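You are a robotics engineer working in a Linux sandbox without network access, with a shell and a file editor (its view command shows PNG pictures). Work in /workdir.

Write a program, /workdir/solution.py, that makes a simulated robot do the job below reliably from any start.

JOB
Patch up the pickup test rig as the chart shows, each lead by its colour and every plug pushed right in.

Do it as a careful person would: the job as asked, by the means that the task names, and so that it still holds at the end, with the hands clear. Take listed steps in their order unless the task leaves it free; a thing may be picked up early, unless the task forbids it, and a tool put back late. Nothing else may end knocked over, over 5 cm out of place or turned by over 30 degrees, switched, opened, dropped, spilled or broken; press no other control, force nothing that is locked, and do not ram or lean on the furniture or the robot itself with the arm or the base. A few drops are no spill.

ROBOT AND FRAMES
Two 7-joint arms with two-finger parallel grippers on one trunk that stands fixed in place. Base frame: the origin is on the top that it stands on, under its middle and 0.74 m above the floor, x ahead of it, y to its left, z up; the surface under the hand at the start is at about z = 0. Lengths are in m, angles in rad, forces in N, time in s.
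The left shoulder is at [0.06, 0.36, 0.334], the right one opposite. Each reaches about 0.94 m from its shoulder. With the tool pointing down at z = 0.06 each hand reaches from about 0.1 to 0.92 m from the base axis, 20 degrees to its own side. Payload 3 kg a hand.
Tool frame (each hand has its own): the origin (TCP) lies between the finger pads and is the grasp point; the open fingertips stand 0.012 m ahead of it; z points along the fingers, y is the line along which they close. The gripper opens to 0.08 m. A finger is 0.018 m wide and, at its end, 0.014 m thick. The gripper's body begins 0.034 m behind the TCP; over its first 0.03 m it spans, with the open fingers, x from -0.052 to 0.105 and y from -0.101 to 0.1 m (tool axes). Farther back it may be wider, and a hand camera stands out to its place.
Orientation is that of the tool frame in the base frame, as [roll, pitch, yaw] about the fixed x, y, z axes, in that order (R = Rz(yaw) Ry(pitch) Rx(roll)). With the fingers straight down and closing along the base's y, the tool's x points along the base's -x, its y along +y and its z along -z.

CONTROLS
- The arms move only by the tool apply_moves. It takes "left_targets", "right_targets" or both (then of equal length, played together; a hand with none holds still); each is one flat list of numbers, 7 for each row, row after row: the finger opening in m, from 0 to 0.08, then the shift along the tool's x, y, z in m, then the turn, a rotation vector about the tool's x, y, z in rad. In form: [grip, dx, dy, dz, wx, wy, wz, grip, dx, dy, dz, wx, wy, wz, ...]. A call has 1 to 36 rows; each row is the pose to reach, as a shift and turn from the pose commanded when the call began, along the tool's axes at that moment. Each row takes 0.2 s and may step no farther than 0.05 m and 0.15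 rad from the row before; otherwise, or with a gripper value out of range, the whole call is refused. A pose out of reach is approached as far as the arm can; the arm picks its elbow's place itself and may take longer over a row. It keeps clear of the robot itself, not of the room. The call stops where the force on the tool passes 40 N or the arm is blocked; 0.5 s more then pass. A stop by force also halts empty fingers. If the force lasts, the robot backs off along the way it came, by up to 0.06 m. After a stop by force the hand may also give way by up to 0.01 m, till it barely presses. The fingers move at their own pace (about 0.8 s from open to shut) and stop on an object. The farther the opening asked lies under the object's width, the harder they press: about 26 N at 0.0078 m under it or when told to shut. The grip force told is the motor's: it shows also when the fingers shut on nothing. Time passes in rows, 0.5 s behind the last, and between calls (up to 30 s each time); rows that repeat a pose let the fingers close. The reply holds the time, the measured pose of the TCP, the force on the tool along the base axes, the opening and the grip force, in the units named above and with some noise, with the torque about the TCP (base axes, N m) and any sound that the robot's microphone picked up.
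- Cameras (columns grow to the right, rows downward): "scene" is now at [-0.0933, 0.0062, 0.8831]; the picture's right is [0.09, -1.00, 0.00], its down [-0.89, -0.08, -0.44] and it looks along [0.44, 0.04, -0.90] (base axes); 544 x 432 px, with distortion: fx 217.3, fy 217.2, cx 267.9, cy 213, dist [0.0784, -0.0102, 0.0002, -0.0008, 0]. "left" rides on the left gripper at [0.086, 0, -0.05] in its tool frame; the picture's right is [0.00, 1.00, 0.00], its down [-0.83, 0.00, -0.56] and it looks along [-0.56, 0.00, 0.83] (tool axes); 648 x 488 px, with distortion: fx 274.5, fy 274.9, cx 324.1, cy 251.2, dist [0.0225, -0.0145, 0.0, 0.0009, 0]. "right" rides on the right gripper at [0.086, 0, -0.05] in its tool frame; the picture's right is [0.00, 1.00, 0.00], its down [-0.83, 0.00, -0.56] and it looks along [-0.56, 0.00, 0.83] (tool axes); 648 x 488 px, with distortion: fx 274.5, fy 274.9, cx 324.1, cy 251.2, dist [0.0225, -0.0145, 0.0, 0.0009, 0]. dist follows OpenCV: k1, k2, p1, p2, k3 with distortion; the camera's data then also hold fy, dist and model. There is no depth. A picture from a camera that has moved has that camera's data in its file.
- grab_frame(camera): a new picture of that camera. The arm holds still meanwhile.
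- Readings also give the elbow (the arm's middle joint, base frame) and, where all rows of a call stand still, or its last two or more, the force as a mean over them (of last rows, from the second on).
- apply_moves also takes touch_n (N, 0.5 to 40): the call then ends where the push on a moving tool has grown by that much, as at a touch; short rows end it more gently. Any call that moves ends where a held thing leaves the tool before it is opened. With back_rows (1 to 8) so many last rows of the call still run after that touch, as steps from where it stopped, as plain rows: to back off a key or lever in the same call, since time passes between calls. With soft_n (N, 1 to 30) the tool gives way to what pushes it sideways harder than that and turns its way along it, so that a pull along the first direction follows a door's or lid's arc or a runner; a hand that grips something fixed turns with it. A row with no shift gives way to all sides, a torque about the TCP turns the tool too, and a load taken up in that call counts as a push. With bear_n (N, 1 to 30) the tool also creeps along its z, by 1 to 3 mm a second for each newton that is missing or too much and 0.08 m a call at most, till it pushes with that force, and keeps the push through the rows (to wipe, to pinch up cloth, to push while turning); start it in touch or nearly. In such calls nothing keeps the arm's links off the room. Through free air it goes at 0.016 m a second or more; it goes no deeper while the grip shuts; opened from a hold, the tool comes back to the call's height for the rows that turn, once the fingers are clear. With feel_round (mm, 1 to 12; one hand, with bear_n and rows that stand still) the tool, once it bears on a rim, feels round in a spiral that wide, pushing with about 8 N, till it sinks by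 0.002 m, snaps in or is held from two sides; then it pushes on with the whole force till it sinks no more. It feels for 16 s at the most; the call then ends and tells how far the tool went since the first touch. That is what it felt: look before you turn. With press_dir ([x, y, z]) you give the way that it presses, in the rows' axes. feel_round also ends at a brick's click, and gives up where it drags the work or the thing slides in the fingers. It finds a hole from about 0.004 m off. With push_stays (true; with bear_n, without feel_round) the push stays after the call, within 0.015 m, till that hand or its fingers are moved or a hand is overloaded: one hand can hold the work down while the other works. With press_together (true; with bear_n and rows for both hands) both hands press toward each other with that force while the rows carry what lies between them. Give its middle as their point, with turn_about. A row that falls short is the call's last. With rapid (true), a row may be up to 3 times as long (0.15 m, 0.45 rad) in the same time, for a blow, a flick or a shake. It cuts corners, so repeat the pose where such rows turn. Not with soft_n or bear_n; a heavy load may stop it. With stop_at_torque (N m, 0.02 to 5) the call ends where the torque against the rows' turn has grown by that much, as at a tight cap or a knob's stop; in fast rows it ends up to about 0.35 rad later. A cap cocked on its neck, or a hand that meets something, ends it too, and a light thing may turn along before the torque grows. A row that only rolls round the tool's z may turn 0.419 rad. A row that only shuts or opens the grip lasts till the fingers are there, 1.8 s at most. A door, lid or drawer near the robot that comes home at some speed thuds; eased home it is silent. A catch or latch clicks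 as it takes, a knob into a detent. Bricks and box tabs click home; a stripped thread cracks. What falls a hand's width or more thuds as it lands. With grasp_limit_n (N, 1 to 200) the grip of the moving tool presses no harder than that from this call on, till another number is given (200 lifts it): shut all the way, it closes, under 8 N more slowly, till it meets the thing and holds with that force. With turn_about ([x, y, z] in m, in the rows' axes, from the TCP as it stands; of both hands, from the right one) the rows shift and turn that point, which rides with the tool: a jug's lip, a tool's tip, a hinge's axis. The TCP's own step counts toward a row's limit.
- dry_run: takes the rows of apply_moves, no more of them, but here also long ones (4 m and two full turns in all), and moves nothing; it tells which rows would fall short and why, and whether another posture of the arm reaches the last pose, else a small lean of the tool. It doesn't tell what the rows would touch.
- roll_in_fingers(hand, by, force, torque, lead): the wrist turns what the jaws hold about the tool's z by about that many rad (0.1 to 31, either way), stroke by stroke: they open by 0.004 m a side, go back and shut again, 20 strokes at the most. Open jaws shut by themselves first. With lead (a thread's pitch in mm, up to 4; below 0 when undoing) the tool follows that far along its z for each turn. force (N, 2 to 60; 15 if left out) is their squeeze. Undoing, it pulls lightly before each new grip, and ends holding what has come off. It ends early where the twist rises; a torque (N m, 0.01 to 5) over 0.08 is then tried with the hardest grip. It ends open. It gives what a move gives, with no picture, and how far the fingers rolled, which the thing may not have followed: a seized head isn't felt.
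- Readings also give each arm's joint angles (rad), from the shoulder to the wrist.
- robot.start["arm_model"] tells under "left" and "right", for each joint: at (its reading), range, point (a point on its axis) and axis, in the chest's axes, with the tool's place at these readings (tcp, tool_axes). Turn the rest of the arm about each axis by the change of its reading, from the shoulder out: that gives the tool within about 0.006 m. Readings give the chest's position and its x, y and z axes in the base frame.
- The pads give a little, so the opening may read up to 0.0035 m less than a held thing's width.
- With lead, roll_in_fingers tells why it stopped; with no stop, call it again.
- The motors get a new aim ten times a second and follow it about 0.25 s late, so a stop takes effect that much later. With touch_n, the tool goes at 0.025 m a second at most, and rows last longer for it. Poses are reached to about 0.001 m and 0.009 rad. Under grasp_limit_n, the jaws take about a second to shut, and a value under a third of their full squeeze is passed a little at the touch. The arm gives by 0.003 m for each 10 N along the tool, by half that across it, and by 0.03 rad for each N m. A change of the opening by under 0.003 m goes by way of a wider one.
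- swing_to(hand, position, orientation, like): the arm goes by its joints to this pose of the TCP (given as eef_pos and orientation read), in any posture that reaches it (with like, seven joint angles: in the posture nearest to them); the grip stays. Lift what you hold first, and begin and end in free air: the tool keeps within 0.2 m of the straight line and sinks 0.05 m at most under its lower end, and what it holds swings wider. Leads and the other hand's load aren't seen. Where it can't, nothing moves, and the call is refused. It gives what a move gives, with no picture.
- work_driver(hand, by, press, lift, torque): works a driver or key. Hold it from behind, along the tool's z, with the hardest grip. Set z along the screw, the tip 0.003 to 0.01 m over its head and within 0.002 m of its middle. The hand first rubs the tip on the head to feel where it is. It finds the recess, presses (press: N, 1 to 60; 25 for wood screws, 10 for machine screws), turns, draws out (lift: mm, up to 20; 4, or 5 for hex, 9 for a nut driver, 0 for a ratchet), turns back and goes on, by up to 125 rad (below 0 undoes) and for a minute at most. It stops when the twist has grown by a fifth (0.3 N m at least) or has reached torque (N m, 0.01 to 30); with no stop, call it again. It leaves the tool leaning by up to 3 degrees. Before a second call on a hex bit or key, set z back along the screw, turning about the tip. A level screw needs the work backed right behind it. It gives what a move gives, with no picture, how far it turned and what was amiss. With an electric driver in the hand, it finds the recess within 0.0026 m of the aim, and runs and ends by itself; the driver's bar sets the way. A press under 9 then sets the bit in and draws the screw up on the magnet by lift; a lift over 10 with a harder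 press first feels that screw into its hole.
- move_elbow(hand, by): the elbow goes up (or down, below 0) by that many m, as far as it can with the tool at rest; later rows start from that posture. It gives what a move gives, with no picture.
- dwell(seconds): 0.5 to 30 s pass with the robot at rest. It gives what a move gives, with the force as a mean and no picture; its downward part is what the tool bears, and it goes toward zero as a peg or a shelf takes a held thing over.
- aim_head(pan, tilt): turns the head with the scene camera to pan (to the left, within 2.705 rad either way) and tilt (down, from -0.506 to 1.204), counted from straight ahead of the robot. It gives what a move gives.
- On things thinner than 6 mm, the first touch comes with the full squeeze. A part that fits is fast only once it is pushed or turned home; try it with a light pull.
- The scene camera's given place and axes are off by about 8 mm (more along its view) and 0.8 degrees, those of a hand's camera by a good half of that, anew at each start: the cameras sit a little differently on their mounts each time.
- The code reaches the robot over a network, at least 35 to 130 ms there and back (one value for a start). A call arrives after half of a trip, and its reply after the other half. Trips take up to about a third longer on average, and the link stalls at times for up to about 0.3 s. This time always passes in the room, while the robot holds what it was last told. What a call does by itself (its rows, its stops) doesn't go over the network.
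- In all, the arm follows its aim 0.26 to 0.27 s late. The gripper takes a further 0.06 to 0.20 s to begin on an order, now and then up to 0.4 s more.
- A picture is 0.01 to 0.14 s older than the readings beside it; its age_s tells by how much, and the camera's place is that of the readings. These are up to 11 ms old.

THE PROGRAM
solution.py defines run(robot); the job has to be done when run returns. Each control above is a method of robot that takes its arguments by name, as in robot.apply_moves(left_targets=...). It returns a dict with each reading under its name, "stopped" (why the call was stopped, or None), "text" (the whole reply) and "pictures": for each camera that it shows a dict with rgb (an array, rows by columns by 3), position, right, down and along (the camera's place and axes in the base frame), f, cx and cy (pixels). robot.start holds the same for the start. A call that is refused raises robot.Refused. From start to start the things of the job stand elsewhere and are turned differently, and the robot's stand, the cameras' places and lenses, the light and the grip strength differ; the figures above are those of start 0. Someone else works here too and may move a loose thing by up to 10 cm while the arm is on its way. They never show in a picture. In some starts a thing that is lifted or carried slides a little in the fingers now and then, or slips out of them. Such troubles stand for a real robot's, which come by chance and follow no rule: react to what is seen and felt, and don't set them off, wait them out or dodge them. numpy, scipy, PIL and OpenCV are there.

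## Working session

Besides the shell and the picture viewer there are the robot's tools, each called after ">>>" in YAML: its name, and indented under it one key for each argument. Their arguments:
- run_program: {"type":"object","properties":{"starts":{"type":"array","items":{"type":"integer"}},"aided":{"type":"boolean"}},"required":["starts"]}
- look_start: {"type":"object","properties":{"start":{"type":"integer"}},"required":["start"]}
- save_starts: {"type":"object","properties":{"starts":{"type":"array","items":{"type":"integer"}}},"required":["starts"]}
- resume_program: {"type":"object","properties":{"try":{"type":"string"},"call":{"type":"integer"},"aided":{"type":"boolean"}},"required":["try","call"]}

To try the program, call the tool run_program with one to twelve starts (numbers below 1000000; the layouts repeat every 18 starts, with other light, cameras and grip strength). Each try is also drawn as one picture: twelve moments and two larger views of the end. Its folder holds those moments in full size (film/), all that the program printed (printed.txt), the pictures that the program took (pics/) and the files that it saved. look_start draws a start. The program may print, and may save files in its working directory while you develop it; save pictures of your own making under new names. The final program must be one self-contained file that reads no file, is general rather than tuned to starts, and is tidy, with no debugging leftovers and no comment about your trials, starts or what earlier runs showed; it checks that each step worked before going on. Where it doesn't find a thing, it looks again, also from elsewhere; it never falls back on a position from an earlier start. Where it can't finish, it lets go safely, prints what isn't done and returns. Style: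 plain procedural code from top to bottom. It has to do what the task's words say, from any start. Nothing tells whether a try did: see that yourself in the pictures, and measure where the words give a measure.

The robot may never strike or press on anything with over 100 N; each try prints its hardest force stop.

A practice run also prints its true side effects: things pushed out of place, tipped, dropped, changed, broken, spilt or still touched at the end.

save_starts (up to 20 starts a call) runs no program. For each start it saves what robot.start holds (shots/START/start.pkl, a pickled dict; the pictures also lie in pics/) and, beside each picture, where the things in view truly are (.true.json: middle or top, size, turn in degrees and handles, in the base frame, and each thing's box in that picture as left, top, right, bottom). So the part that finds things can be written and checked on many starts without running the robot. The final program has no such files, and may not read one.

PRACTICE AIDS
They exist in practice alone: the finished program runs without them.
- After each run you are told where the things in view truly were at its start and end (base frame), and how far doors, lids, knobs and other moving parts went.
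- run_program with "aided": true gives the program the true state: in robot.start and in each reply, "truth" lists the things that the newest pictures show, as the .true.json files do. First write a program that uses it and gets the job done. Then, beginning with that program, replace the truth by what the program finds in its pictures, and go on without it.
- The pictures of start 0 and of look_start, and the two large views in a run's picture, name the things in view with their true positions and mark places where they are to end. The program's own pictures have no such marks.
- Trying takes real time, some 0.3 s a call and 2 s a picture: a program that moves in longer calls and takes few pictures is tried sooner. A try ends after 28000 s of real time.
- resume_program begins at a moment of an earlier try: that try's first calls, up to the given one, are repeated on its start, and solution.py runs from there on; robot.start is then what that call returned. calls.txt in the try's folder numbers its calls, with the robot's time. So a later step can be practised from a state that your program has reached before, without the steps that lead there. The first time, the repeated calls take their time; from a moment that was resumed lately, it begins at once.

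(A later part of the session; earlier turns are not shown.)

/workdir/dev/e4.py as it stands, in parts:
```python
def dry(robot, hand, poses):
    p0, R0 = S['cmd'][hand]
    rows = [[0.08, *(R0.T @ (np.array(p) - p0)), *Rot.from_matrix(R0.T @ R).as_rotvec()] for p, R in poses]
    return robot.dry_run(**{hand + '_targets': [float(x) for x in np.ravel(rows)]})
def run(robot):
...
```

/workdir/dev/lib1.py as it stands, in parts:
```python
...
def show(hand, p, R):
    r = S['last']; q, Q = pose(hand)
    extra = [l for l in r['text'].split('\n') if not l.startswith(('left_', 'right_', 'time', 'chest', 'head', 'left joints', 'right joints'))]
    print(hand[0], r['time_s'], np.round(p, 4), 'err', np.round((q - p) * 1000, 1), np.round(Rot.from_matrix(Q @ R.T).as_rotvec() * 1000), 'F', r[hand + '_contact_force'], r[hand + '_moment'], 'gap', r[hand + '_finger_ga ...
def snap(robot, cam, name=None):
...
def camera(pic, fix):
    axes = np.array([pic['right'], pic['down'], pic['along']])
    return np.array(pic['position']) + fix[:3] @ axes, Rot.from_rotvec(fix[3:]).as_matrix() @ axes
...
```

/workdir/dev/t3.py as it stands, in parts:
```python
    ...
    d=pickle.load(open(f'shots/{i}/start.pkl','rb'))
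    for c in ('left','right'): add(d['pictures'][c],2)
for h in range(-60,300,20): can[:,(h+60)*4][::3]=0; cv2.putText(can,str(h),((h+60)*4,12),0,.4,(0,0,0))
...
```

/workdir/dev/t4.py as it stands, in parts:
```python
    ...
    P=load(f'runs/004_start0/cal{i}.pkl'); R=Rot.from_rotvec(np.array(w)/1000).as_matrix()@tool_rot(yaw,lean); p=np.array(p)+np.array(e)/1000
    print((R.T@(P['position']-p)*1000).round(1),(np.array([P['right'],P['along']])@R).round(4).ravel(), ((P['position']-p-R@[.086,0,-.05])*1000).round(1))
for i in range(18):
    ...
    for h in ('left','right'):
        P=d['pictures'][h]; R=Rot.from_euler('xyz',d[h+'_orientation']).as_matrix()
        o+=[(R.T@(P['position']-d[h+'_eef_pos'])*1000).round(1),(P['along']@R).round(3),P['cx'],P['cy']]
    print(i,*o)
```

View /workdir/pics/m1.png

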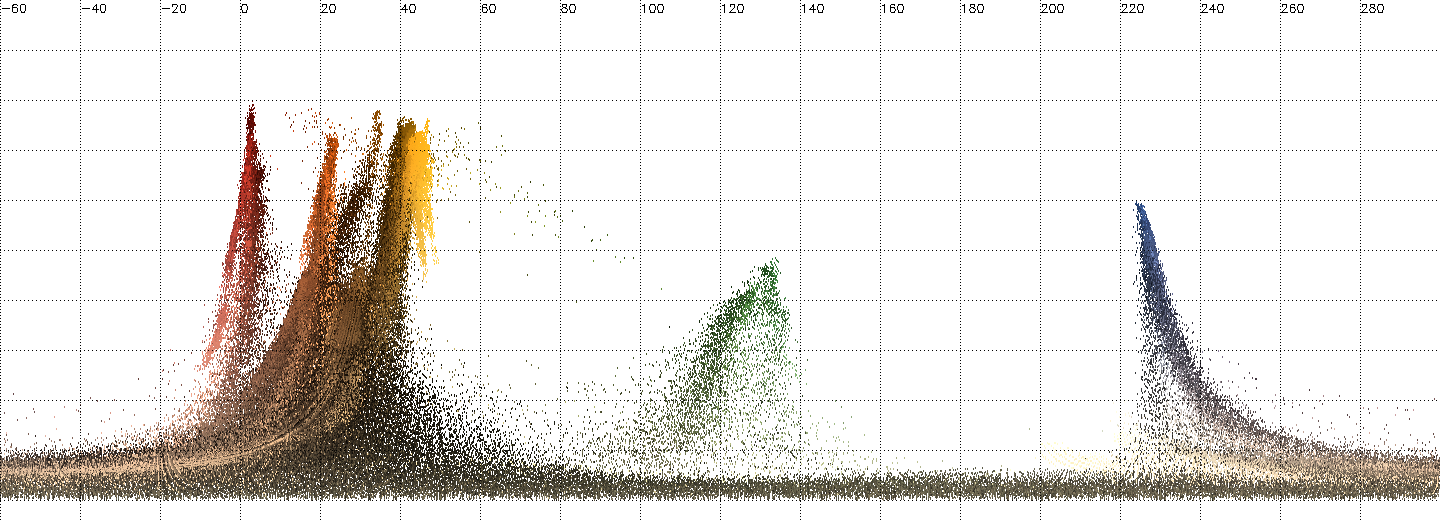

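```bash
cd /workdir; cat > dev/main.py <<'EOF'
"""Patch up the pickup test rig as its chart shows.

The hand's camera is calibrated on the rig's sockets and the wiring is read off the chart.
Then each plug is found, gripped by its barrel and pushed home.
"""
import itertools

import cv2
import numpy as np
from scipy.optimize import least_squares
from scipy.spatial.transform import Rotation

UP = np.array([0.0, 0.0, 1.0])

# The rig: its sockets from left to right, and how far each lies to the left of selector B.
SOCKET_NAMES = ("plank NECK", "plank BRIDGE", "selector A", "selector B", "selector OUT",
                "tuner IN", "tuner OUT", "amp INPUT", "amp PHONES")
SOCKET_SIDE = np.array([0.228, 0.138, 0.044, 0.0, -0.044, -0.113, -0.159, -0.236, -0.332])
SOCKET_HEIGHT = 0.030
SELECTOR_WIDTH = 0.132
RIG_BOXES = ((-0.19, 0.265, 0.075), (-0.37, -0.20, 0.105))    # from side, to side, height

# A plug, along its axis from the middle of the barrel.
TIP, SHOULDER, BARREL_FRONT, BARREL_BACK, BOOT_END = 0.052, 0.022, 0.0165, -0.020, -0.0305
BARREL_RADIUS = 0.0067

# Hue from, hue to (degrees) and least saturation, with the mat balanced to grey.
COLOURS = {"red": (-25, 11, 0.33), "orange": (11, 31, 0.38), "green": (90, 165, 0.18), "blue": (200, 258, 0.2)}

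# The hand.
CAMERA_MOUNT = np.array([0.086, 0.0, -0.05])
HAND_OUTLINE = np.array([[x, y, -0.036] for x in (-0.021, 0.021) for y in np.linspace(-0.103, 0.103, 9)]
                        + [[x, y, -0.07] for x in (-0.03, 0.03) for y in np.linspace(-0.103, 0.103, 9)]
                        + [[x, y, z] for x, z in ((-0.053, -0.044), (0.092, -0.048), (0.11, -0.068))
                           for y in (-0.025, 0.025)])
LEAN = 0.25          # the hand leans back from the rig by this much while it holds a plug
LOOK_DOWN = -0.4     # with this lean the camera looks down on the bench
CARRY_HEIGHT = 0.075
OPEN = 0.08


class GiveUp(Exception):
    """The job cannot be finished."""


# ---------------------------------------------------------------- moving

def tool_axes(yaw, lean):
    """Fingers down, camera side toward -heading(yaw), and the wrist leaning that way by lean."""
    return Rotation.from_euler("yz", [-lean, yaw]).as_matrix() @ np.diag([-1.0, 1.0, -1.0])


def heading(yaw, pitch=0.0):
    return np.stack(np.broadcast_arrays(np.cos(yaw) * np.cos(pitch), np.sin(yaw) * np.cos(pitch), np.sin(pitch)), -1)


def wrap(angle):
    return (angle + np.pi) % (2 * np.pi) - np.pi


def tool_pose(job):
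    reading, hand = job["reading"], job["hand"]
    return np.array(reading[hand + "_eef_pos"]), Rotation.from_euler("xyz", reading[hand + "_orientation"]).as_matrix()


def felt(job, name):
    return np.array(job["reading"][job["hand"] + "_" + name])


def rows_along(job, way, grip, step):
    """Rows from the commanded pose through the way's (place, yaw, lean) points."""
    start, axes, yaw = job["aim"][job["hand"]]
    before = (start, yaw, np.arctan2(axes[:, 2] @ heading(yaw), -axes[2, 2]))
    rows = []
    for point in way:
        shift, turn = np.linalg.norm(point[0] - before[0]), np.hypot(point[1] - before[1], point[2] - before[2])
        count = max(1, int(np.ceil(max(shift / step, turn / 0.12))))
        for k in range(1, count + 1):
            place, yaw, lean = (a + (b - a) * k / count for a, b in zip(before, point))
            rows.append((grip, place, yaw, lean))
        before = point
    return rows


def as_targets(job, rows):
    start, axes, _ = job["aim"][job["hand"]]
    flat = []
    for grip, place, yaw, lean in rows:
        flat += [grip, *(axes.T @ (place - start)), *Rotation.from_matrix(axes.T @ tool_axes(yaw, lean)).as_rotvec()]
    return {job["hand"] + "_targets": [float(v) for v in flat]}


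def move(job, *way, grip=None, step=0.045, hold=0, **options):
    """Go through the way's (place, yaw, lean) points. Returns why the move was stopped, or None."""
    hand = job["hand"]
    job["grip"][hand] = job["grip"][hand] if grip is None else grip
    rows = rows_along(job, way, job["grip"][hand], step)
    rows += rows[-1:] * hold
    while rows:
        part, rows = rows[:22], rows[22:]
        job["reading"] = job["robot"].apply_moves(**as_targets(job, part), **options)
        job["heard"] += job["reading"].get("heard", "") + " "
        _, goal, yaw, lean = part[-1]
        place, axes = tool_pose(job)
        if job["reading"]["stopped"] or np.linalg.norm(place - goal) > 0.012:
            near = min(part, key=lambda row: np.linalg.norm(row[1] - place)
                       + 0.1 * np.linalg.norm(tool_axes(*row[2:]) - axes))[2]
            job["aim"][hand] = (place, axes, near + wrap(np.arctan2(-axes[0, 1], axes[1, 1]) - near))
            return job["reading"]["stopped"] or "it fell short"
        job["aim"][hand] = (goal, tool_axes(yaw, lean), yaw)
    return None


def correct(job, point, tolerance):
    """Go to a point in free air and take out what the measured pose is still off by."""
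    for _ in range(4):
        stopped = move(job, point, hold=1)
        place, axes = tool_pose(job)
        if stopped or np.linalg.norm(place - point[0]) < tolerance:
            return stopped
        job["aim"][job["hand"]] = (place, axes, point[1])
    return None


def in_reach(job, *way):
    rows = rows_along(job, way, job["grip"][job["hand"]], 0.15)
    keep = sorted(set(np.linspace(0, len(rows) - 1, 30).round().astype(int)))
    return "fall short" not in job["robot"].dry_run(**as_targets(job, [rows[k] for k in keep]))["text"]


def rise(job, height, **options):
    """Straight up to at least this height."""
    place, axes, yaw = job["aim"][job["hand"]]
    lean = np.arctan2(axes[:, 2] @ heading(yaw), -axes[2, 2])
    if place[2] < height - 0.002:
        return move(job, (np.array([place[0], place[1], height]), yaw, lean), **options)
    return None


def park(job, hand):
    working, job["hand"] = job["hand"], hand
    rise(job, 0.32)
    move(job, (np.array([0.38, 0.6 if hand == "left" else -0.6, 0.34]), 0.0, 0.0), grip=OPEN)
    job["hand"] = working


# ---------------------------------------------------------------- cameras

def as_view(picture):
    view = dict(picture, pos=np.array(picture["position"], float),
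                axes=np.array([picture["right"], picture["down"], picture["along"]], float))
    view["image"] = cv2.GaussianBlur(picture["rgb"].astype(np.float32), (0, 0), 0.6)
    return view


def shifted(view, fix):
    """The view with its camera shifted and turned on its mount."""
    return dict(view, pos=view["pos"] + fix[:3] @ view["axes"],
                axes=Rotation.from_rotvec(fix[3:]).as_matrix() @ view["axes"])


def look(job):
    """A picture from the working hand, which has to be at rest."""
    hand = job["hand"]
    view = as_view(job["robot"].grab_frame(camera=hand)["pictures"][hand])
    place, axes = tool_pose(job)
    view["pos"] = place + axes @ CAMERA_MOUNT
    view["balance"] = job["balance"].get(hand, np.ones(3))
    return shifted(view, job["fix"].get(hand, np.zeros(6)))


def look_down(job, over, height):
    """A picture from this height, with the camera a little short of the point over."""
    axes = tool_axes(job["yaw"], LOOK_DOWN)
    place = np.array([over[0], over[1], height]) - 0.1 * height * heading(job["yaw"]) - axes @ CAMERA_MOUNT
    move(job, (place, job["yaw"], LOOK_DOWN), grip=OPEN, hold=2)
    return look(job)


def project(view, points):
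    local = (points - view["pos"]) @ view["axes"].T
    depth = np.maximum(local[..., 2], 1e-3)
    x, y = local[..., 0] / depth, local[..., 1] / depth
    k1, k2, p1, p2, k3 = view.get("dist", np.zeros(5))
    r2 = np.minimum(x * x + y * y, 2.6)
    radial = 1 + r2 * (k1 + r2 * (k2 + r2 * k3))
    u = x * radial + 2 * p1 * x * y + p2 * (r2 + 2 * x * x)
    v = y * radial + p1 * (r2 + 2 * y * y) + 2 * p2 * x * y
    return np.stack([view["f"] * u + view["cx"], view.get("fy", view["f"]) * v + view["cy"]], -1)


def sample(image, pixels):
    """The image at these pixel places, and 0 outside it."""
    flat = np.clip(pixels.reshape(-1, 2), -10, 5000).astype(np.float32)
    grid = np.pad(flat, ((0, -len(flat) % 1024), (0, 0))).reshape(-1, 1024, 2)
    values = cv2.remap(image, grid, None, cv2.INTER_LINEAR).reshape(-1, *image.shape[2:])
    return values[:len(flat)].reshape(*pixels.shape[:-1], *image.shape[2:])


def in_picture(view, pixels):
    height, width = view["image"].shape[:2]
    return (pixels > 2).all(-1) & (pixels < [width - 3, height - 3]).all(-1)


def hues(view):
    """Hue in degrees, chroma and saturation of each pixel."""
    image = view["image"] * np.float32(view.get("balance", 1))
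    a = image[..., 0] - (image[..., 1] + image[..., 2]) / 2
    b = (image[..., 1] - image[..., 2]) * np.float32(0.866)
    chroma = np.hypot(a, b)
    return (np.degrees(np.arctan2(b, a)) + 60) % 360 - 60, chroma, chroma / (image.max(-1) + 15)


def colour_maps(view):
    """For each lead colour: how surely each pixel has it (0 to 1), and how much of it the pixel holds."""
    if "sure" not in view:
        hue, chroma, saturation = hues(view)
        view["sure"], view["amount"] = {}, {}
        for colour, (low, high, least) in COLOURS.items():
            window = np.clip(0.5 + np.minimum(hue - low, high - hue) / 4, 0, 1)
            view["sure"][colour] = window * np.clip(0.5 + (saturation - least) / 0.12, 0, 1)
            view["amount"][colour] = window * chroma
        view["any"] = np.minimum(sum(view["sure"].values()), 1)
    return view["sure"], view["amount"]


def plane(origin, across, down, a_range, b_range, cell):
    """A grid of points: columns along across, rows along down."""
    a, b = np.arange(a_range[0], a_range[1] + cell / 2, cell), np.arange(b_range[0], b_range[1] + cell / 2, cell)
    return origin + a[None, :, None] * across + b[:, None, None] * down


# ---------------------------------------------------------------- the rig and its chart

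def on_rig(job, ahead, side, up):
    """A place told from the bench under selector B."""
    return job["origin"] + ahead * heading(job["yaw"]) + side * heading(job["yaw"] + np.pi / 2) + up * UP


def rig_coordinates(job, points):
    return (points - job["origin"]) @ np.array([heading(job["yaw"]), heading(job["yaw"] + np.pi / 2), UP]).T


def yellow_patches(view, points):
    hue, _, saturation = hues(view)
    yellow = ((hue > 34) & (hue < 58) & (saturation > 0.55)).astype(np.float32)
    count, labels = cv2.connectedComponents((sample(yellow, project(view, points)) > 0.5).astype(np.uint8))
    sizes = np.bincount(labels.ravel())
    return [points[labels == k] for k in range(1, count) if sizes[k] > 300]


def find_selector(view):
    """The middle of the yellow box's lower front edge, or None."""
    found = []
    for patch in yellow_patches(view, plane(np.zeros(3), np.eye(3)[0], np.eye(3)[1], (0.2, 1.0), (-0.8, 0.8), 0.002)):
        front = np.percentile(patch[:, 0], 1)
        low, high = np.percentile(patch[patch[:, 0] < front + 0.025, 1], [1, 99])
        if front < 0.7 and 0.65 < (high - low) / SELECTOR_WIDTH < 1.4 and np.ptp(patch[:, 0]) > 0.06:
            found.append((-len(patch), front, (low + high) / 2))
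    return np.array([*min(found)[1:], 0.0]) if found else None


def find_rig(job):
    robot = job["robot"]
    origin = find_selector(as_view(robot.start["pictures"]["scene"]))
    if origin is None:
        park(job, "left")
        park(job, "right")
        for pan in (0.0, 0.5, -0.5):
            robot.aim_head(pan=pan, tilt=1.0)
            origin = find_selector(as_view(robot.grab_frame(camera="scene")["pictures"]["scene"]))
            if origin is not None:
                break
        else:
            raise GiveUp("the rig is nowhere to be seen")
    job["origin"] = origin


def find_socket(job, view, guess, reach):
    """The pixel of the dark hole in a bright nut that is nearest to the guess, or None."""
    cell, half = 0.00025, 24
    span = (-reach - half * cell, reach + half * cell)
    points = plane(guess, heading(job["yaw"] + np.pi / 2), UP, span, span, cell)
    pixels = project(view, points)
    grey = np.sqrt(sample(view["image"], pixels).mean(-1) + 4)
    radius = np.hypot(*np.mgrid[-half:half + 1, -half:half + 1]) * cell
    disc = (radius <= half * cell).astype(np.float32)
    shape = np.clip((radius - 0.0037) / 0.0005, -1, 1).astype(np.float32)
    shape = (shape - shape[disc > 0].mean()) * disc
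    mean, square = (cv2.filter2D(image, -1, disc / disc.sum()) for image in (grey, grey * grey))
    spread = np.sqrt((np.maximum(square - mean * mean, 0) + 0.05) * disc.sum() * (shape * shape).sum())
    whole = cv2.erode(in_picture(view, pixels).astype(np.uint8), np.ones_like(disc, np.uint8), borderValue=0)
    score = cv2.filter2D(grey, -1, shape) / spread * whole
    row, column = np.unravel_index(score.argmax(), score.shape)
    if score[row, column] < 0.78 or not whole[row - 1:row + 2, column - 1:column + 2].all():
        return None
    weights = np.maximum(score - score[row, column] + 0.04, 0)[row - 4:row + 5, column - 4:column + 5]
    return np.average(pixels[row - 4:row + 5, column - 4:column + 5].reshape(-1, 2), 0, weights.ravel())


def adjust(job, sightings, fix, slack):
    """Fit the camera's place on its mount, the rig's place and each socket's to the sightings."""
    def sockets_for(values):
        side = heading(values[9] + np.pi / 2)
        return values[6:9] + SOCKET_HEIGHT * UP + SOCKET_SIDE[:, None] * side + values[10:].reshape(-1, 3)

    def misses(values):
        sockets = sockets_for(values)
        seen = [project(shifted(view, values[:6]), sockets[k]) - pixel for view, k, pixel in sightings]
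        doubts = [values[:3] / 0.03, values[3:6] / 0.05, [values[8] / 0.02, values[9] / 0.5], values[10:] / slack]
        return np.concatenate(seen + doubts)

    fit = least_squares(misses, np.r_[fix, job["origin"], job["yaw"], np.zeros(27)], loss="soft_l1", f_scale=0.3,
                        x_scale=0.001, max_nfev=60)
    job["origin"], job["yaw"], job["sockets"] = fit.x[6:9], fit.x[9], sockets_for(fit.x)
    return fit.x[:6], np.hypot(*fit.fun[:2 * len(sightings)].reshape(-1, 2).T)


def sight_sockets(job, views, fix, reach):
    sightings = []
    for view, (k, socket) in itertools.product(views, enumerate(job["sockets"])):
        fixed = shifted(view, fix)
        ray = socket - fixed["pos"]
        if k not in job["plugged"] and np.linalg.norm(ray) < min(0.3, ray @ heading(job["yaw"]) / 0.55):
            pixel = find_socket(job, fixed, socket, reach)
            if pixel is not None:
                sightings.append((view, k, pixel))
    return sightings


def calibrate(job, wider):
    """Look at the sockets from many sides. Returns whether the pictures agree on where they are."""
    hand = job["hand"]
    job["fix"].pop(hand, None)
    views, fix = [], np.zeros(6)
    for ahead, side, up, yaw, lean in ((-0.09, 0.0, 0.115, 0.0, 0.15), (-0.07, 0.19, 0.075, 0.0, 0.3),
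                                       (-0.08, 0.14, 0.08, -0.75, 0.3), (-0.08, 0.02, 0.09, 0.0, 0.65),
                                       (-0.06, -0.03, 0.095, 0.0, -0.3), (-0.08, -0.12, 0.08, 0.75, 0.3),
                                       (-0.07, -0.19, 0.075, 0.0, 0.3)):
        point = (on_rig(job, ahead - wider, side + wider, up + wider), job["yaw"] + yaw, lean)
        if in_reach(job, point) and not move(job, point, grip=OPEN, hold=3):
            views.append(look(job))
            sightings = sight_sockets(job, views[:1], fix, 0.018) if len(views) == 1 else []
            if len(sightings) >= 3:
                fix, _ = adjust(job, sightings, fix, 0.001)
    for reach, slack in ((0.012, 0.001), (0.004, 0.003)):
        sightings = sight_sockets(job, views, fix, reach)
        if len(sightings) < 6:
            return False
        fix, misses = adjust(job, sightings, fix, slack)
    job["fix"][hand] = fix
    return np.median(misses) < 0.5 and len(sightings) > len(SOCKET_NAMES) - len(job["plugged"]) + 4


def take_up(job, hand):
    """Make this the working hand: park the other one, and set up this one's camera."""
    park(job, "right" if hand == "left" else "left")
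    job["hand"] = hand
    rise(job, 0.30)
    for attempt in range(3):
        view = look_down(job, on_rig(job, -0.11 - 0.02 * attempt, 0.03 * attempt, 0), 0.36)
        pixels = project(view, plane(job["origin"], heading(job["yaw"]), heading(job["yaw"] + np.pi / 2),
                                     (-0.25, -0.04), (-0.25, 0.25), 0.005))
        mat = np.median(sample(view["image"], pixels)[in_picture(view, pixels)], 0)
        job["balance"][hand] = view["balance"] = mat.mean() / mat
        if not job["plugged"]:
            origin = find_selector(view)
            job["origin"] = job["origin"] if origin is None else origin
            job["sockets"] = np.array([on_rig(job, 0, side, SOCKET_HEIGHT) for side in SOCKET_SIDE])
        if calibrate(job, 0.012 * attempt):
            return
        rise(job, 0.15)
    raise GiveUp("the sockets could not be made out")


def wires_on_chart(job, view):
    """For each colour the two sockets that its wire joins, or None if the chart is not clear."""
    side = heading(job["yaw"] + np.pi / 2)
    patches = yellow_patches(view, plane(on_rig(job, 0.2, 0, 0), side, UP, (-0.4, 0.4), (0.05, 0.4), 0.001))
    if not patches:
        return None
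    box = rig_coordinates(job, max(patches, key=len))
    bottom = np.percentile(box[:, 2], 0.5)
    right, left = np.percentile(box[box[:, 2] < bottom + 0.025, 1], [0.5, 99.5])
    scale = (left - right) / SELECTOR_WIDTH    # the chart draws the rig to scale
    strip = plane(on_rig(job, 0.2, (left + right) / 2, bottom), side * scale, UP * scale,
                  (-0.36, 0.26), (-0.028, -0.012), 0.001)
    nearness = np.abs(np.linspace(-0.36, 0.26, strip.shape[1])[:, None] - SOCKET_SIDE) < 0.02
    wires = {}
    for colour, sure in colour_maps(view)[0].items():
        widths = np.median(sample(sure, project(view, strip)), 0) @ nearness
        wires[colour] = [int(k) for k in np.flatnonzero((widths > 3) & (widths < 22))]
    ends = sum(wires.values(), [])
    return wires if all(len(pair) == 2 for pair in wires.values()) and len(set(ends)) == len(ends) else None


def read_chart(job):
    rise(job, 0.12)
    for side, up, lean in ((-0.04, 0.24, 0.45), (0.03, 0.28, 0.4), (-0.1, 0.22, 0.55)):
        move(job, (on_rig(job, -0.03, side, up), job["yaw"], lean), grip=OPEN, hold=1)
        job["wires"] = wires_on_chart(job, look(job))
        if job["wires"]:
            return
    raise GiveUp("the chart could not be read")


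# ---------------------------------------------------------------- seeing plugs
# A plug's pose is [x, y, z, yaw, pitch]: the middle of its barrel and the way that its pin points.

def seated_pose(job, k):
    return np.r_[job["sockets"][k] - SHOULDER * heading(job["yaw"]), job["yaw"], 0.0]


def plug_points(poses, local):
    """Points given along, left of and above a plug's axis, for one pose or many."""
    poses = np.asarray(poses)
    axis, left = heading(poses[..., 3], poses[..., 4]), heading(poses[..., 3] + np.pi / 2)
    return poses[..., None, :3] + local @ np.stack([axis, left, np.cross(axis, left)], -2)


def pattern_score(view, colour, poses):
    """How much the picture looks like a plug of this colour at these poses: about 1 for a clear one."""
    own = colour_maps(view)[0][colour]
    grey = view["image"].max(-1)

    def part(image, along, across, up):
        local = np.array([[a, b, up] for a in along for b in across])
        return sample(image, project(view, plug_points(poses, local)))

    along = np.linspace(-0.015, 0.013, 7)
    barrel = part(own + 0.5 * (view["any"] - own), along, (-0.004, 0, 0.004), 0.001).mean(-1)
    flanks = np.minimum(part(own, along, (-0.0105,), 0).mean(-1) + part(own, along, (0.0105,), 0).mean(-1), 1.5)
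    metal = part(own, (0.0205, 0.026, 0.034, 0.042), (0,), 0.003).mean(-1)
    boot = part(own, (-0.0235, -0.027), (0,), 0.002).mean(-1)
    cable = part(own, (-0.035, -0.039, -0.043), (-0.003, -0.001, 0.001, 0.003), 0)
    cable = cable.reshape(*cable.shape[:-1], 3, 4).max(-1).mean(-1)
    collar, black = (part(grey, places, (0,), up).mean(-1) for places, up in (((0.019, 0.021), 0.005),
                                                                             ((-0.0235, -0.027), 0.002)))
    return (0.7 * barrel - 0.3 * flanks - 0.25 * metal - 0.15 * boot + 0.2 * cable
            + 0.25 * (collar - black) / (collar + black + 10))


def spot_plugs(job, view):
    """The loose plugs in a picture from above, as (colour, pose, score), the clearest first."""
    points = plane(on_rig(job, 0, 0, BARREL_RADIUS), heading(job["yaw"]), heading(job["yaw"] + np.pi / 2),
                   (-0.38, -0.008), (-0.55, 0.55), 0.0015)
    pixels = project(view, points)
    seated = np.ones(view["image"].shape[:2], np.float32)
    for k in job["plugged"]:
        for centre in plug_points(seated_pose(job, k), np.outer(np.linspace(-0.022, 0.022, 12), [1, 0, 0])):
            radius = 0.008 * view["f"] / ((centre - view["pos"]) @ view["axes"][2])
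            cv2.circle(seated, np.clip(project(view, centre), -99, 999).round().astype(int), round(radius), 0, -1)
    yaws = np.linspace(-np.pi, np.pi, 48, endpoint=False)
    found = []
    for colour, sure in colour_maps(view)[0].items():
        flat = sample(sure * seated, pixels)
        thick = cv2.blur(flat, (7, 7))
        solid = cv2.dilate((cv2.blur(flat, (25, 25)) > 0.8).astype(np.uint8), np.ones((35, 35), np.uint8))
        places = points[(cv2.dilate(thick, np.ones((3, 3))) > 0.62) & (solid == 0)]
        if len(places) == 0:
            continue
        poses = np.zeros((len(places), len(yaws), 5))
        poses[..., :3], poses[..., 3] = places[:, None], yaws
        scores = np.concatenate([pattern_score(view, colour, poses[k:k + 200]) for k in range(0, len(poses), 200)])
        poses, scores = poses[np.arange(len(poses)), scores.argmax(1)], scores.max(1)
        while scores.max() > 0.45:
            best = poses[scores.argmax()]
            found.append((colour, best, scores.max()))
            offset = poses[:, :3] - best[:3]
            scores[(np.abs(offset @ heading(best[3])) < 0.035)
                   & (np.abs(offset @ heading(best[3] + np.pi / 2)) < 0.010)] = 0
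    return sorted(found, key=lambda plug: -plug[2])


def outline(view, pose):
    """Points on the edge of a plug's colour in this view, and the picture's direction out of the colour at each."""
    frame = plug_points(pose, np.eye(3)) - pose[:3]
    eye = frame @ (view["pos"] - pose[:3])
    facing = np.arctan2(eye[1], eye[2])

    def radial(angle):
        return np.array([0, np.sin(facing + angle), np.cos(facing + angle)])

    forward = np.array([1.0, 0, 0])
    limb = np.arccos(min(1, BARREL_RADIUS / np.hypot(eye[1], eye[2])))
    edges = [(along * forward + BARREL_RADIUS * radial(side * limb), forward, radial(side * limb))
             for along in np.linspace(-0.014, 0.014, 9) for side in (-1, 1)]
    for along, radius, out, angles in ((BARREL_FRONT, BARREL_RADIUS, 1, np.linspace(-0.8, 0.8, 6)),
                                       (BARREL_BACK, 0.004, -1, np.linspace(-0.6, 0.6, 4)),
                                       (BOOT_END, 0.0025, 1, (-0.4, 0.4))):
        edges += [(along * forward + radius * radial(a), radial(a + np.pi / 2), out * forward) for a in angles]
    local, tangent, outward = (np.array(column) for column in zip(*edges))
    pixels = project(view, plug_points(pose, local))
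    tangent, outward = (project(view, plug_points(pose, local + 1e-4 * way)) - pixels for way in (tangent, outward))
    normal = tangent[:, ::-1] * [1, -1] / np.linalg.norm(tangent, axis=1, keepdims=True)
    return local, normal * np.sign((normal * outward).sum(1, keepdims=True))


def search(score, start, spread, rounds):
    """Climb to the best score by random tries that narrow in; the score is told how far along the search is."""
    random = np.random.default_rng(0)
    best, covariance = np.array(start, float), np.diag(np.square(spread))
    for k in range(rounds):
        tries = random.multivariate_normal(best, covariance, 400)
        scores = score(tries, k / (rounds - 1))
        top = tries[np.argsort(scores)[-40:]]
        best, covariance = top.mean(0), 0.7 * np.cov(top.T) + 0.3 * covariance
    return best


def fit_plug(job, views, colour, guess, spread):
    """The pose that fits a plug's outline to the pictures, and how much of the outline each one shows."""
    def edge_scores(poses, width):
        scores = []
        for view, (local, normal), full in zip(views, outlines, levels):
            pixels, amount = project(view, plug_points(poses, local)), view["amount"][colour]
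            step = sample(amount, pixels - width * normal) - sample(amount, pixels + width * normal)
            scores.append(np.tanh(1.5 * step / full).mean(-1))
        return np.array(scores)

    def score(poses, progress):
        lowest = poses[:, 2] - job["origin"][2] - BARREL_RADIUS - 0.016 * np.abs(poses[:, 4])
        return (edge_scores(poses, 3.5 - 2.5 * min(1, 1.5 * progress)).mean(0)
                - 2 * np.abs(lowest) * (guess[2] < 0.02) - 0.1 * np.abs(poses[:, 4]))

    pose = np.array(guess)
    for scale in (1.0, 0.3):
        outlines = [outline(view, pose) for view in views]
        middle = plug_points(pose, np.outer(np.linspace(-0.014, 0.014, 9), [1, 0, 0]))
        levels = [np.percentile(sample(colour_maps(view)[1][colour], project(view, middle)), 60) + 8 for view in views]
        pose = search(score, pose, np.array(spread) * scale, 9)
    return pose, edge_scores(pose, 2.0)


def examine(job, colour, guess):
    """Look at a plug closely from both its sides. Returns its pose and the two views, or None if it is not there."""
    across = heading(guess[3] + np.pi / 2) * 0.045
    here = job["aim"][job["hand"]][0]
    sides = sorted((guess[:3] + across, guess[:3] - across), key=lambda place: np.linalg.norm(place - here))
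    views = [look_down(job, place, 0.195) for place in sides]
    pose = search(lambda poses, _: sum(pattern_score(view, colour, poses) for view in views), guess,
                  (0.003, 0.003, 0.002, 0.1, 0.01), 5)
    pose, shown = fit_plug(job, views, colour, pose, (0.0015, 0.0015, 0.002, 0.05, 0.06))
    likeness = [pattern_score(view, colour, pose) for view in views]
    return (pose, views) if min(shown) > 0.3 and min(likeness) > 0.4 else None


# ---------------------------------------------------------------- picking a plug up

def fingertip_drop(lean):
    return 0.012 * np.cos(lean) + 0.009 * abs(np.sin(lean))


def clear_of_rig(job, place, yaw, lean, opening):
    tips = np.array([[x, y, 0.012] for x in (-0.009, 0.009) for y in (-opening / 2 - 0.014, opening / 2 + 0.014)])
    ahead, side, up = rig_coordinates(job, place + np.r_[HAND_OUTLINE, tips] @ tool_axes(yaw, lean).T).T
    return not any(((ahead > -0.004) & (side > low - 0.01) & (side < high + 0.01) & (up < top)).any()
                   for low, high, top in RIG_BOXES)


def plug_distance(points, pose):
    """How far points lie from a plug's outline, seen from above."""
    offset = points[..., :2] - pose[:2]
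    along = offset @ heading(pose[3])[:2]
    across = np.abs(offset @ heading(pose[3] + np.pi / 2)[:2])
    return np.minimum(np.hypot(np.maximum(np.abs(along) - 0.021, 0), np.maximum(across - BARREL_RADIUS, 0)),
                      np.hypot(along - np.clip(along, BOOT_END, TIP), across) - 0.0035)


def clutter(job, views, plugs, points):
    """For points on the bench: 1 where a cable lies or hangs, 4 where a plug does, else 0."""
    cables = 0
    for height in (0.003, 0.011, 0.019, 0.027):
        raised = points * [1, 1, 0] + (job["origin"][2] + height) * UP
        cables = np.maximum(cables, np.min([sample(view["any"], project(view, raised)) for view in views], 0))
    for pose in plugs + [seated_pose(job, k) for k in job["plugged"]]:
        cables = np.where(plug_distance(points, pose) < 0.001, 4, cables)
    return cables


def plan_grasps(job, pose, views, others):
    """Ways to grip a plug's barrel, as (cost, place, yaw, lean, opening), the best first."""
    grasps = []
    for along, skew, (spare, shift) in itertools.product(
            (-0.006, -0.002, 0.003, 0.008, -0.011), (0, -0.2, 0.2, -0.4, 0.4, -0.6, 0.6),
            ((0.016, 0), (0.008, 0), (0.012, 0.003), (0.012, -0.003), (0.03, 0))):
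        yaw = wrap(pose[3] + skew)
        opening = 2 * BARREL_RADIUS / np.cos(skew) + 0.018 * np.tan(abs(skew)) + spare
        ahead, left = heading(yaw), heading(yaw + np.pi / 2)
        middle = pose[:3] + along * heading(pose[3], pose[4]) + shift * left
        place = middle - 0.0025 * ahead
        place[2] = max(job["origin"][2] + fingertip_drop(LEAN) + 0.001, middle[2] + 0.006)
        if not clear_of_rig(job, place, yaw, LEAN, opening):
            continue
        swept = plane(middle, ahead, left, (-0.011, 0.011), (-opening / 2 - 0.016, opening / 2 + 0.016), 0.002)
        swept = swept[plug_distance(swept, pose) > 0.002]
        cost = (clutter(job, views, others, swept).sum() / 10 + 60 * abs(along + 0.006) + 2.5 * abs(skew)
                + 25 * abs(spare - 0.016) + 50 * abs(shift))
        grasps.append((cost, place, yaw, LEAN, opening))
    return sorted(grasps, key=lambda grasp: grasp[0])


def reachable_grasp(job, grasps):
    """The first of the best grasps that the arm can make, with its yaw wound the way the wrist allows."""
    tried = []
    for cost, place, yaw, lean, opening in grasps:
        if len(tried) < 4 and all(abs(wrap(yaw - other)) > 0.1 for other in tried):
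            tried.append(yaw)
            for wound in [yaw] + [yaw - np.sign(yaw) * 2 * np.pi] * int(abs(yaw) > 1.8):
                if in_reach(job, (place + 0.09 * UP, wound, lean), (place, wound, lean)):
                    return cost, place, wound, lean, opening
    return None


def pick(job, colour, pose, grasp):
    """Grip a plug and lift it. Returns its tip and axis in the tool's frame, or None."""
    _, place, yaw, lean, opening = grasp
    if move(job, (place + 0.09 * UP, yaw, lean), (place + 0.05 * UP, yaw, lean), grip=opening, hold=1):
        return None
    view = look(job)
    again = search(lambda poses, _: pattern_score(view, colour, poses), pose, (0.001, 0.001, 1e-5, 0.02, 1e-5), 3)
    if pattern_score(view, colour, again) < 0.3:
        return None
    if not move(job, (place + 0.022 * UP, yaw, lean), step=0.02):
        move(job, (place, yaw, lean), step=0.005, touch_n=5)
    reached = job["aim"][job["hand"]][0]
    if reached[2] - place[2] > 0.005:
        return None
    move(job, (reached, yaw, lean), grip=0.0)
    gap = felt(job, "finger_gap")
    if not 0.0105 < gap < 0.0135:
        return None
    tool, axes = tool_pose(job)
    level = heading(yaw, pose[4])
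    along = (tool - pose[:3]) @ heading(pose[3])
    middle = tool - along * heading(yaw)
    middle[2] = pose[2]
    return axes.T @ (middle + TIP * level - tool) * [1, 0, 1], axes.T @ level * [1, 0, 1]


def let_go(job):
    """Open the fingers a little and draw them up and away."""
    place, axes, yaw = job["aim"][job["hand"]]
    lean = np.arctan2(axes[:, 2] @ heading(yaw), -axes[2, 2])
    if job["grip"][job["hand"]] < 0.02:
        move(job, (place, yaw, lean), grip=0.024)
    clear = place - 0.03 * axes[:, 2]
    move(job, (clear, yaw, lean), (np.array([clear[0], clear[1], max(clear[2], 0.11)]), yaw, lean), step=0.03)


# ---------------------------------------------------------------- plugging in

def pin_at(job, hold, k, depth, miss=(0.0, 0.0)):
    """The tool's (place, yaw, lean) with the held plug level and its tip this deep in socket k."""
    tip, axis = hold
    lean = np.arctan2(axis[2], -axis[0])
    aim = job["sockets"][k] + depth * heading(job["yaw"]) + miss[0] * heading(job["yaw"] + np.pi / 2) + miss[1] * UP
    return aim - tool_axes(job["yaw"], lean) @ tip, job["yaw"], lean


def tip_depth(job, hold, k):
    place, axes = tool_pose(job)
    return (place + axes @ hold[0] - job["sockets"][k]) @ heading(job["yaw"])


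def holding(job):
    return felt(job, "finger_gap") > 0.009


def carry(job, hold, k):
    """Lift the held plug and bring it to above its socket's front. Returns whether it is still held."""
    place, axes, yaw = job["aim"][job["hand"]]
    ahead, side, _ = rig_coordinates(job, place)
    goal, _, lean = pin_at(job, hold, k, -0.025)
    stopped = move(job, (on_rig(job, ahead, side, CARRY_HEIGHT - 0.02), yaw, lean),
                   (on_rig(job, min(ahead, -0.09), side, CARRY_HEIGHT), yaw, lean),
                   (goal * [1, 1, 0] + CARRY_HEIGHT * UP, job["yaw"], lean), step=0.025, hold=2)
    return not stopped and holding(job)


def push_in(job, hold, k):
    """Feel the pin into socket k and push it home. Returns whether it is home."""
    for miss in ((0, 0), (0, 0.0025), (0, -0.0025), (0.0025, 0), (-0.0025, 0), (0, 0.005), (0, -0.005)):
        if move(job, pin_at(job, hold, k, -0.012, miss), step=0.02) or not holding(job):
            return False
        correct(job, pin_at(job, hold, k, -0.005, miss), 0.0008)
        if move(job, pin_at(job, hold, k, 0.012, miss), step=0.004, touch_n=8) and tip_depth(job, hold, k) < 0.007:
            continue
        job["heard"] = ""
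        stopped = move(job, pin_at(job, hold, k, 0.045, miss), step=0.004, touch_n=20)
        if "snap" in job["heard"] or (stopped and tip_depth(job, hold, k) > 0.028):
            return True
    return False


def set_down(job):
    place, axes, yaw = job["aim"][job["hand"]]
    if holding(job):
        ahead, side, _ = rig_coordinates(job, place)
        spot = on_rig(job, min(ahead, -0.11), side, 0.04)
        move(job, (spot, job["yaw"], LEAN), step=0.02)
        move(job, (spot - 0.024 * UP, job["yaw"], LEAN), step=0.005, touch_n=4)
    let_go(job)


def rake(job, pose):
    """Draw a plug that lies crosswise close to the rig back to where the hand has room to turn."""
    ahead, side, _ = rig_coordinates(job, pose[:3] - 0.006 * heading(pose[3]))
    start = min(ahead + 0.028, -0.016)
    low = fingertip_drop(0.0) + 0.0055
    move(job, (on_rig(job, start, side, 0.11), job["yaw"], LEAN), (on_rig(job, start, side, 0.05), job["yaw"], LEAN),
         grip=0.004)
    if not move(job, (on_rig(job, start, side, low), job["yaw"], LEAN), step=0.005, touch_n=4):
        move(job, (on_rig(job, -0.115, side, low), job["yaw"], LEAN), step=0.005, touch_n=6)
    rise(job, 0.11)


# ---------------------------------------------------------------- the order of work

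def free_sockets(job, colour):
    return [k for k in job["wires"][colour] if k not in job["plugged"]]


def next_colour(job, plugs):
    """The lead to work on: one that is half done, else the first of the order that buries the fewest loose plugs."""
    left = [colour for colour in job["wires"] if free_sockets(job, colour)]
    begun = [colour for colour in left if len(free_sockets(job, colour)) == 1]

    def buried(order):
        total = 0
        for k, colour in enumerate(order):
            sides = SOCKET_SIDE[job["wires"][colour]]
            for other, pose, _ in plugs:
                side = rig_coordinates(job, pose[:3])[1]
                if other in order[k + 1:]:
                    total += np.clip(1 + min(side - sides.min(), sides.max() - side) / 0.04, 0, 1)
        return total

    return begun[0] if begun else min(itertools.permutations(left), key=buried)[0]


def next_step(job, colour, plugs):
    """The plug of this colour to take, and its socket: the one that leads the way goes first."""
    sockets = free_sockets(job, colour)
    own = [pose for other, pose, _ in plugs if other == colour][:len(sockets)]
    own.sort(key=lambda pose: -rig_coordinates(job, pose[:3])[1])
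    if len(sockets) == 1:
        return own[0], sockets[0]
    leftward = SOCKET_SIDE[sockets].mean() > np.mean([rig_coordinates(job, pose[:3])[1] for pose in own])
    return (own[0], sockets[0]) if leftward else (own[-1], sockets[-1])


def patch_one(job):
    """One try at the next plug."""
    plugs = spot_plugs(job, look_down(job, on_rig(job, -0.11, -0.03, 0), 0.36))
    colour = next_colour(job, plugs)
    if not any(plug[0] == colour for plug in plugs):
        raise GiveUp("a " + colour + " plug could not be found")
    guess, k = next_step(job, colour, plugs)
    seen = examine(job, colour, guess)
    if seen is None:
        return
    pose, views = seen
    others = [other for _, other, _ in plugs if other is not guess]
    grasp = reachable_grasp(job, plan_grasps(job, pose, views, others))
    if grasp is None:
        rake(job, pose)
        return
    hold = pick(job, colour, pose, grasp)
    if hold is None:
        let_go(job)
    elif carry(job, hold, k) and look(job) and push_in(job, hold, k):
        job["plugged"][k] = colour
        let_go(job)
    else:
        set_down(job)


def run(robot):
    job = {"robot": robot, "reading": robot.start, "hand": "left", "aim": {}, "grip": {}, "fix": {}, "balance": {},
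           "yaw": 0.0, "plugged": {}, "wires": None, "heard": ""}
    for job["hand"] in ("left", "right"):
        place, axes = tool_pose(job)
        job["aim"][job["hand"]] = (place, axes, np.arctan2(-axes[0, 1], axes[1, 1]))
        job["grip"][job["hand"]] = OPEN
    try:
        find_rig(job)
        take_up(job, "left" if job["origin"][1] > 0.03 else "right")
        read_chart(job)
        for _ in range(14):
            if len(job["plugged"]) < 8:
                patch_one(job)
    except GiveUp as why:
        print("Not done:", why)
    look_down(job, on_rig(job, -0.11, -0.03, 0), 0.36)
EOF
cat > dev/dbg.py <<'EOF'


# ======== development wrapper
import pickle, time
np.set_printoptions(suppress=True, precision=4, linewidth=200)
DBG = {'n': 0, 'truth': [], 'tag': ''}
class Spy:
    def __init__(s, r): s.r = r; s.start = r.start; s.Refused = r.Refused; s.n = 0
    def __getattr__(s, name):
        f = getattr(s.r, name)
        def g(**kw):
            out = f(**kw); s.n += 1
            if out.get('truth'): DBG['truth'] = out['truth']
            if name == 'apply_moves':
                h = 'left' if 'left_targets' in kw else 'right'
                print(f"    #{s.n} {out['time_s']} {h[0]} n{len(kw[h+'_targets'])//7}", out[h + '_eef_pos'], 'F', out[h + '_contact_force'], 'g', out[h + '_finger_gap'], kw.get('touch_n', ''), (out['stopped'] or '')[:110], out.get('heard', ''),
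                      [k + ':' + str(out[k])[:150] for k in out if not k.startswith(('left_', 'right_', 'left joints', 'right joints', 'time', 'chest', 'head ', 'heard', 'stopped', 'text', 'pictures', 'truth'))] or '')
            elif name == 'dry_run' and 'short' in out['text']: print('    dry', out['text'][:200])
            return out
        return g
def true_plugs(colour):
    out = []
    for t in DBG['truth']:
        if t['name'] == colour + ' jack plug': out.append((t['centre'], t['yaw'] - 90, t['tilt']))
    return out
def _wrap(name, show):
    f = globals()[name]
    def g(*a, **k):
        t = time.process_time(); old = DBG['tag']; DBG['tag'] = name
        r = f(*a, **k); DBG['tag'] = old
        try: print(name, show(a, r), f'[{time.process_time()-t:.1f}s]')
        except Exception as e: print(name, 'dbg error', repr(e))
        return r
    globals()[name] = g
_look = look
def look(job):
    v = _look(job); DBG['n'] += 1
    d = {k: x for k, x in v.items() if k not in ('image', 'rgb')}
    d.update(png=cv2.imencode('.png', v['rgb'])[1], tag=DBG['tag'], truth=DBG['truth'], tool=tool_pose(job), call=job['robot'].n, job={k: x for k, x in job.items() if k != 'robot'}, extra=DBG.get('extra'))
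    pickle.dump(d, open(f"v{DBG['n']:03d}.pk", 'wb'))
    print(f"    view v{DBG['n']:03d} {DBG['tag']}")
    return v
def P(p): return f'({p[0]:.4f} {p[1]:.4f} {p[2]:.4f} y{np.degrees(p[3]):.0f} p{np.degrees(p[4]):.1f})'
def TC(p): return (p[:3] + 0.0135 * heading(p[3], p[4])).round(4)
_wrap('adjust', lambda a, r: f"n {len(a[1])} fix {r[0]*1000} med {np.median(r[1]):.2f} max {r[1].max():.2f} origin {a[0]['origin']} yaw {a[0]['yaw']:.4f}")
_wrap('calibrate', lambda a, r: f"{r} dev {(rig_coordinates(a[0], a[0]['sockets']) - np.c_[np.zeros(9), SOCKET_SIDE, np.full(9, .03)]).T.round(4).tolist()}")
_wrap('wires_on_chart', lambda a, r: r)
_wrap('spot_plugs', lambda a, r: ' '.join(f'{c[0]}({p[0]:.3f} {p[1]:.3f} {np.degrees(p[3]):.0f} s{s:.2f})' for c, p, s in r))
_wrap('next_step', lambda a, r: f'{a[1]} {r}')
_wrap('fit_plug', lambda a, r: f'{P(r[0])} {r[1].round(2)} centre {TC(r[0])} true {true_plugs(a[2])}')
_wrap('examine', lambda a, r: r and [round(float(pattern_score(v, a[1], r[0])), 2) for v in r[1]])
_wrap('reachable_grasp', lambda a, r: r and f'cost {r[0]:.2f} {r[1]} yaw {np.degrees(r[2]):.0f} lean {r[3]} open {r[4]:.3f}')
_wrap('pick', lambda a, r: r)
for _n in ('carry', 'push_in', 'rake', 'set_down'): _wrap(_n, lambda a, r: r)
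_run = run
def run(robot):
    _run(Spy(robot))
EOF
cat > dev/t5.py <<'EOF'
exec(open('dev/main.py').read())
import pickle,time
np.set_printoptions(suppress=True,precision=4,linewidth=200)
for i in range(18):
    d=pickle.load(open(f'shots/{i}/start.pkl','rb')); print(i,find_selector(as_view(d['pictures']['scene'])),end=' ')
def load(path):
    r=pickle.load(open(path,'rb')); return as_view(list(r['pictures'].values())[0])
fl,_=pickle.load(open('runs/004_start0/fix.pkl','rb'))
job=dict(origin=np.array([.4743,.0607,0]),yaw=0.,plugged={})
bal=np.array([92,85,65.]); bal=bal.mean()/bal
def L(n): return dict(shifted(load(f'runs/004_start0/{n}.pkl'),fl),balance=bal)
v=L('over'); print(find_selector(v)); t=time.time(); pl=spot_plugs(job,v); print(time.time()-t)
for p in pl: print(p)
g=[p for p in pl if p[0]=='blue' and p[1][1]>.2][0][1]
vs=[L('pre0'),L('pre1')]; t=time.time(); pose,sh=fit_plug(job,vs,'blue',g,(0.0015, 0.0015, 0.002, 0.05, 0.06)); print(pose,sh,pose[:3]+.0135*heading(pose[3]),time.time()-t,[pattern_score(v,'blue',pose) for v in vs+[L('pre2')]])
t=time.time(); print(plan_grasps(job,pose,vs,[p[1] for p in pl if p[1] is not g])[:3],time.time()-t)
v=dict(load('runs/003_start0/a0.pkl'),balance=bal); print(wires_on_chart(job,v))
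job['sockets']=np.array([on_rig(job,0,s,.03) for s in SOCKET_SIDE])
vs=[load(f'runs/004_start0/cal{i}.pkl') for i in range(7)]; t=time.time()
s=sight_sockets(job,vs,np.zeros(6),.012); f,m=adjust(job,s,np.zeros(6),.003); print(len(s),f,np.median(m),job['origin'],time.time()-t)
EOF
python3 dev/t5.py
```

```text
0 [0.5    0.0701 0.    ] 1 [0.48  0.052 0.   ] 2 [0.482 0.071 0.   ] 3 [0.456 0.052 0.   ] 4 [0.499 0.068 0.   ] 5 [0.488 0.073 0.   ] 6 [0.436 0.012 0.   ] 7 [0.472 0.069 0.   ] 8 [0.476 0.089 0.   ] 9 [0.506 0.07  0.   ] 10 [0.466 0.418 0.   ] 11 [0.484 0.064 0.   ] 12 [0.488 0.054 0.   ] 13 [0.486 0.056 0.   ] 14 [0.47  0.065 0.   ] 15 [0.478 0.084 0.   ] 16 [ 0.494  -0.0411  0.    ] 17 [0.476 0.087 0.   ] [0.478  0.0578 0.    ]
5.555279493331909
('blue', array([0.3763, 0.1767, 0.0067, 0.2618, 0.    ]), np.float32(1.0259817))
('green', array([ 0.2893, -0.0948,  0.0067, -0.1309,  0.    ]), np.float32(1.0174778))
('blue', array([0.3688, 0.2217, 0.0067, 0.2618, 0.    ]), np.float32(1.017456))
('orange', array([0.3628, 0.0732, 0.0067, 0.    , 0.    ]), np.float32(1.0141501))
('red', array([ 0.3928, -0.0588,  0.0067,  0.2618,  0.    ]), np.float32(1.010135))
('orange', array([0.3673, 0.1197, 0.0067, 0.    , 0.    ]), np.float32(1.0047139))
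('green', array([ 0.2818, -0.1488,  0.0067, -0.1309,  0.    ]), np.float32(1.0006938))
('red', array([ 0.4018, -0.1038,  0.0067,  0.2618,  0.    ]), np.float32(0.99142075))
('green', array([ 0.2338, -0.1398,  0.0067, -3.1416,  0.    ]), np.float32(0.8508518))
('blue', array([ 0.3193,  0.2142,  0.0067, -3.1416,  0.    ]), np.float32(0.7609807))
('blue', array([ 0.3298,  0.1692,  0.0067, -3.1416,  0.    ]), np.float32(0.7503661))
('red', array([ 0.2473, -0.1353,  0.0067, -3.0107,  0.    ]), np.float32(0.7338205))
('red', array([ 0.3538, -0.1128,  0.0067, -2.7489,  0.    ]), np.float32(0.7282))
('green', array([ 0.1213, -0.1113,  0.0067, -0.9163,  0.    ]), np.float32(0.6875357))
('red', array([ 0.2548, -0.0828,  0.0067, -3.0107,  0.    ]), np.float32(0.68147355))
('red', array([ 0.3448, -0.0678,  0.0067, -2.7489,  0.    ]), np.float32(0.6803928))
('green', array([ 0.1588, -0.1323,  0.0067,  3.0107,  0.    ]), np.float32(0.673704))
('green', array([ 0.1498, -0.0708,  0.0067,  3.0107,  0.    ]), np.float32(0.6684706))
('blue', array([ 0.2263,  0.1497,  0.0067, -3.0107,  0.    ]), np.float32(0.66564184))
('green', array([ 0.1213, -0.0798,  0.0067,  0.7854,  0.    ]), np.float32(0.6619384))
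('blue', array([ 0.2398,  0.2037,  0.0067, -3.0107,  0.    ]), np.float32(0.65086687))
('green', array([ 0.2218, -0.0843,  0.0067,  0.    ,  0.    ]), np.float32(0.642993))
('blue', array([0.2698, 0.1527, 0.0067, 0.    , 0.    ]), np.float32(0.60121673))
('red', array([ 0.3088, -0.1188,  0.0067, -3.1416,  0.    ]), np.float32(0.60039175))
('blue', array([ 0.2113,  0.1887,  0.0067, -2.8798,  0.    ]), np.float32(0.5942069))
('green', array([ 0.1858, -0.0828,  0.0067,  3.0107,  0.    ]), np.float32(0.59410405))
('green', array([ 0.1978, -0.1323,  0.0067,  2.7489,  0.    ]), np.float32(0.552252))
('blue', array([0.2938, 0.1632, 0.0067, 0.2618, 0.    ]), np.float32(0.5400662))
('blue', array([0.2833, 0.2067, 0.0067, 0.    , 0.    ]), np.float32(0.51759475))
('red', array([ 0.2923, -0.0738,  0.0067, -3.1416,  0.    ]), np.float32(0.50086033))
('red', array([ 0.2308, -0.1263,  0.0067,  2.618 ,  0.    ]), np.float32(0.4979937))
('blue', array([0.2008, 0.1647, 0.0067, 1.9635, 0.    ]), np.float32(0.47712514))
[ 0.3696  0.2221  0.0065  0.1796 -0.0644] [0.6979 0.6411] [0.3829 0.2245 0.0065] 0.27828168869018555 [np.float32(1.0206028), np.float32(0.9697752), np.float32(0.97106785)]
[(np.float32(0.0), array([0.3613, 0.2206, 0.0149]), np.float64(0.17961922785476458), 0.25, np.float64(0.029400000000000003)), (np.float32(0.2), array([0.3613, 0.2206, 0.0149]), np.float64(0.17961922785476458), 0.25, np.float64(0.021400000000000002)), (np.float32(0.24), array([0.3652, 0.2213, 0.0149]), np.float64(0.17961922785476458), 0.25, np.float64(0.029400000000000003))] 1.7079389095306396
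None
33 [ 0.0025  0.0015  0.0058 -0.0065 -0.0061 -0.0004] 0.19278010804579548 [0.4743 0.0608 0.0002] 2.2686638832092285
```

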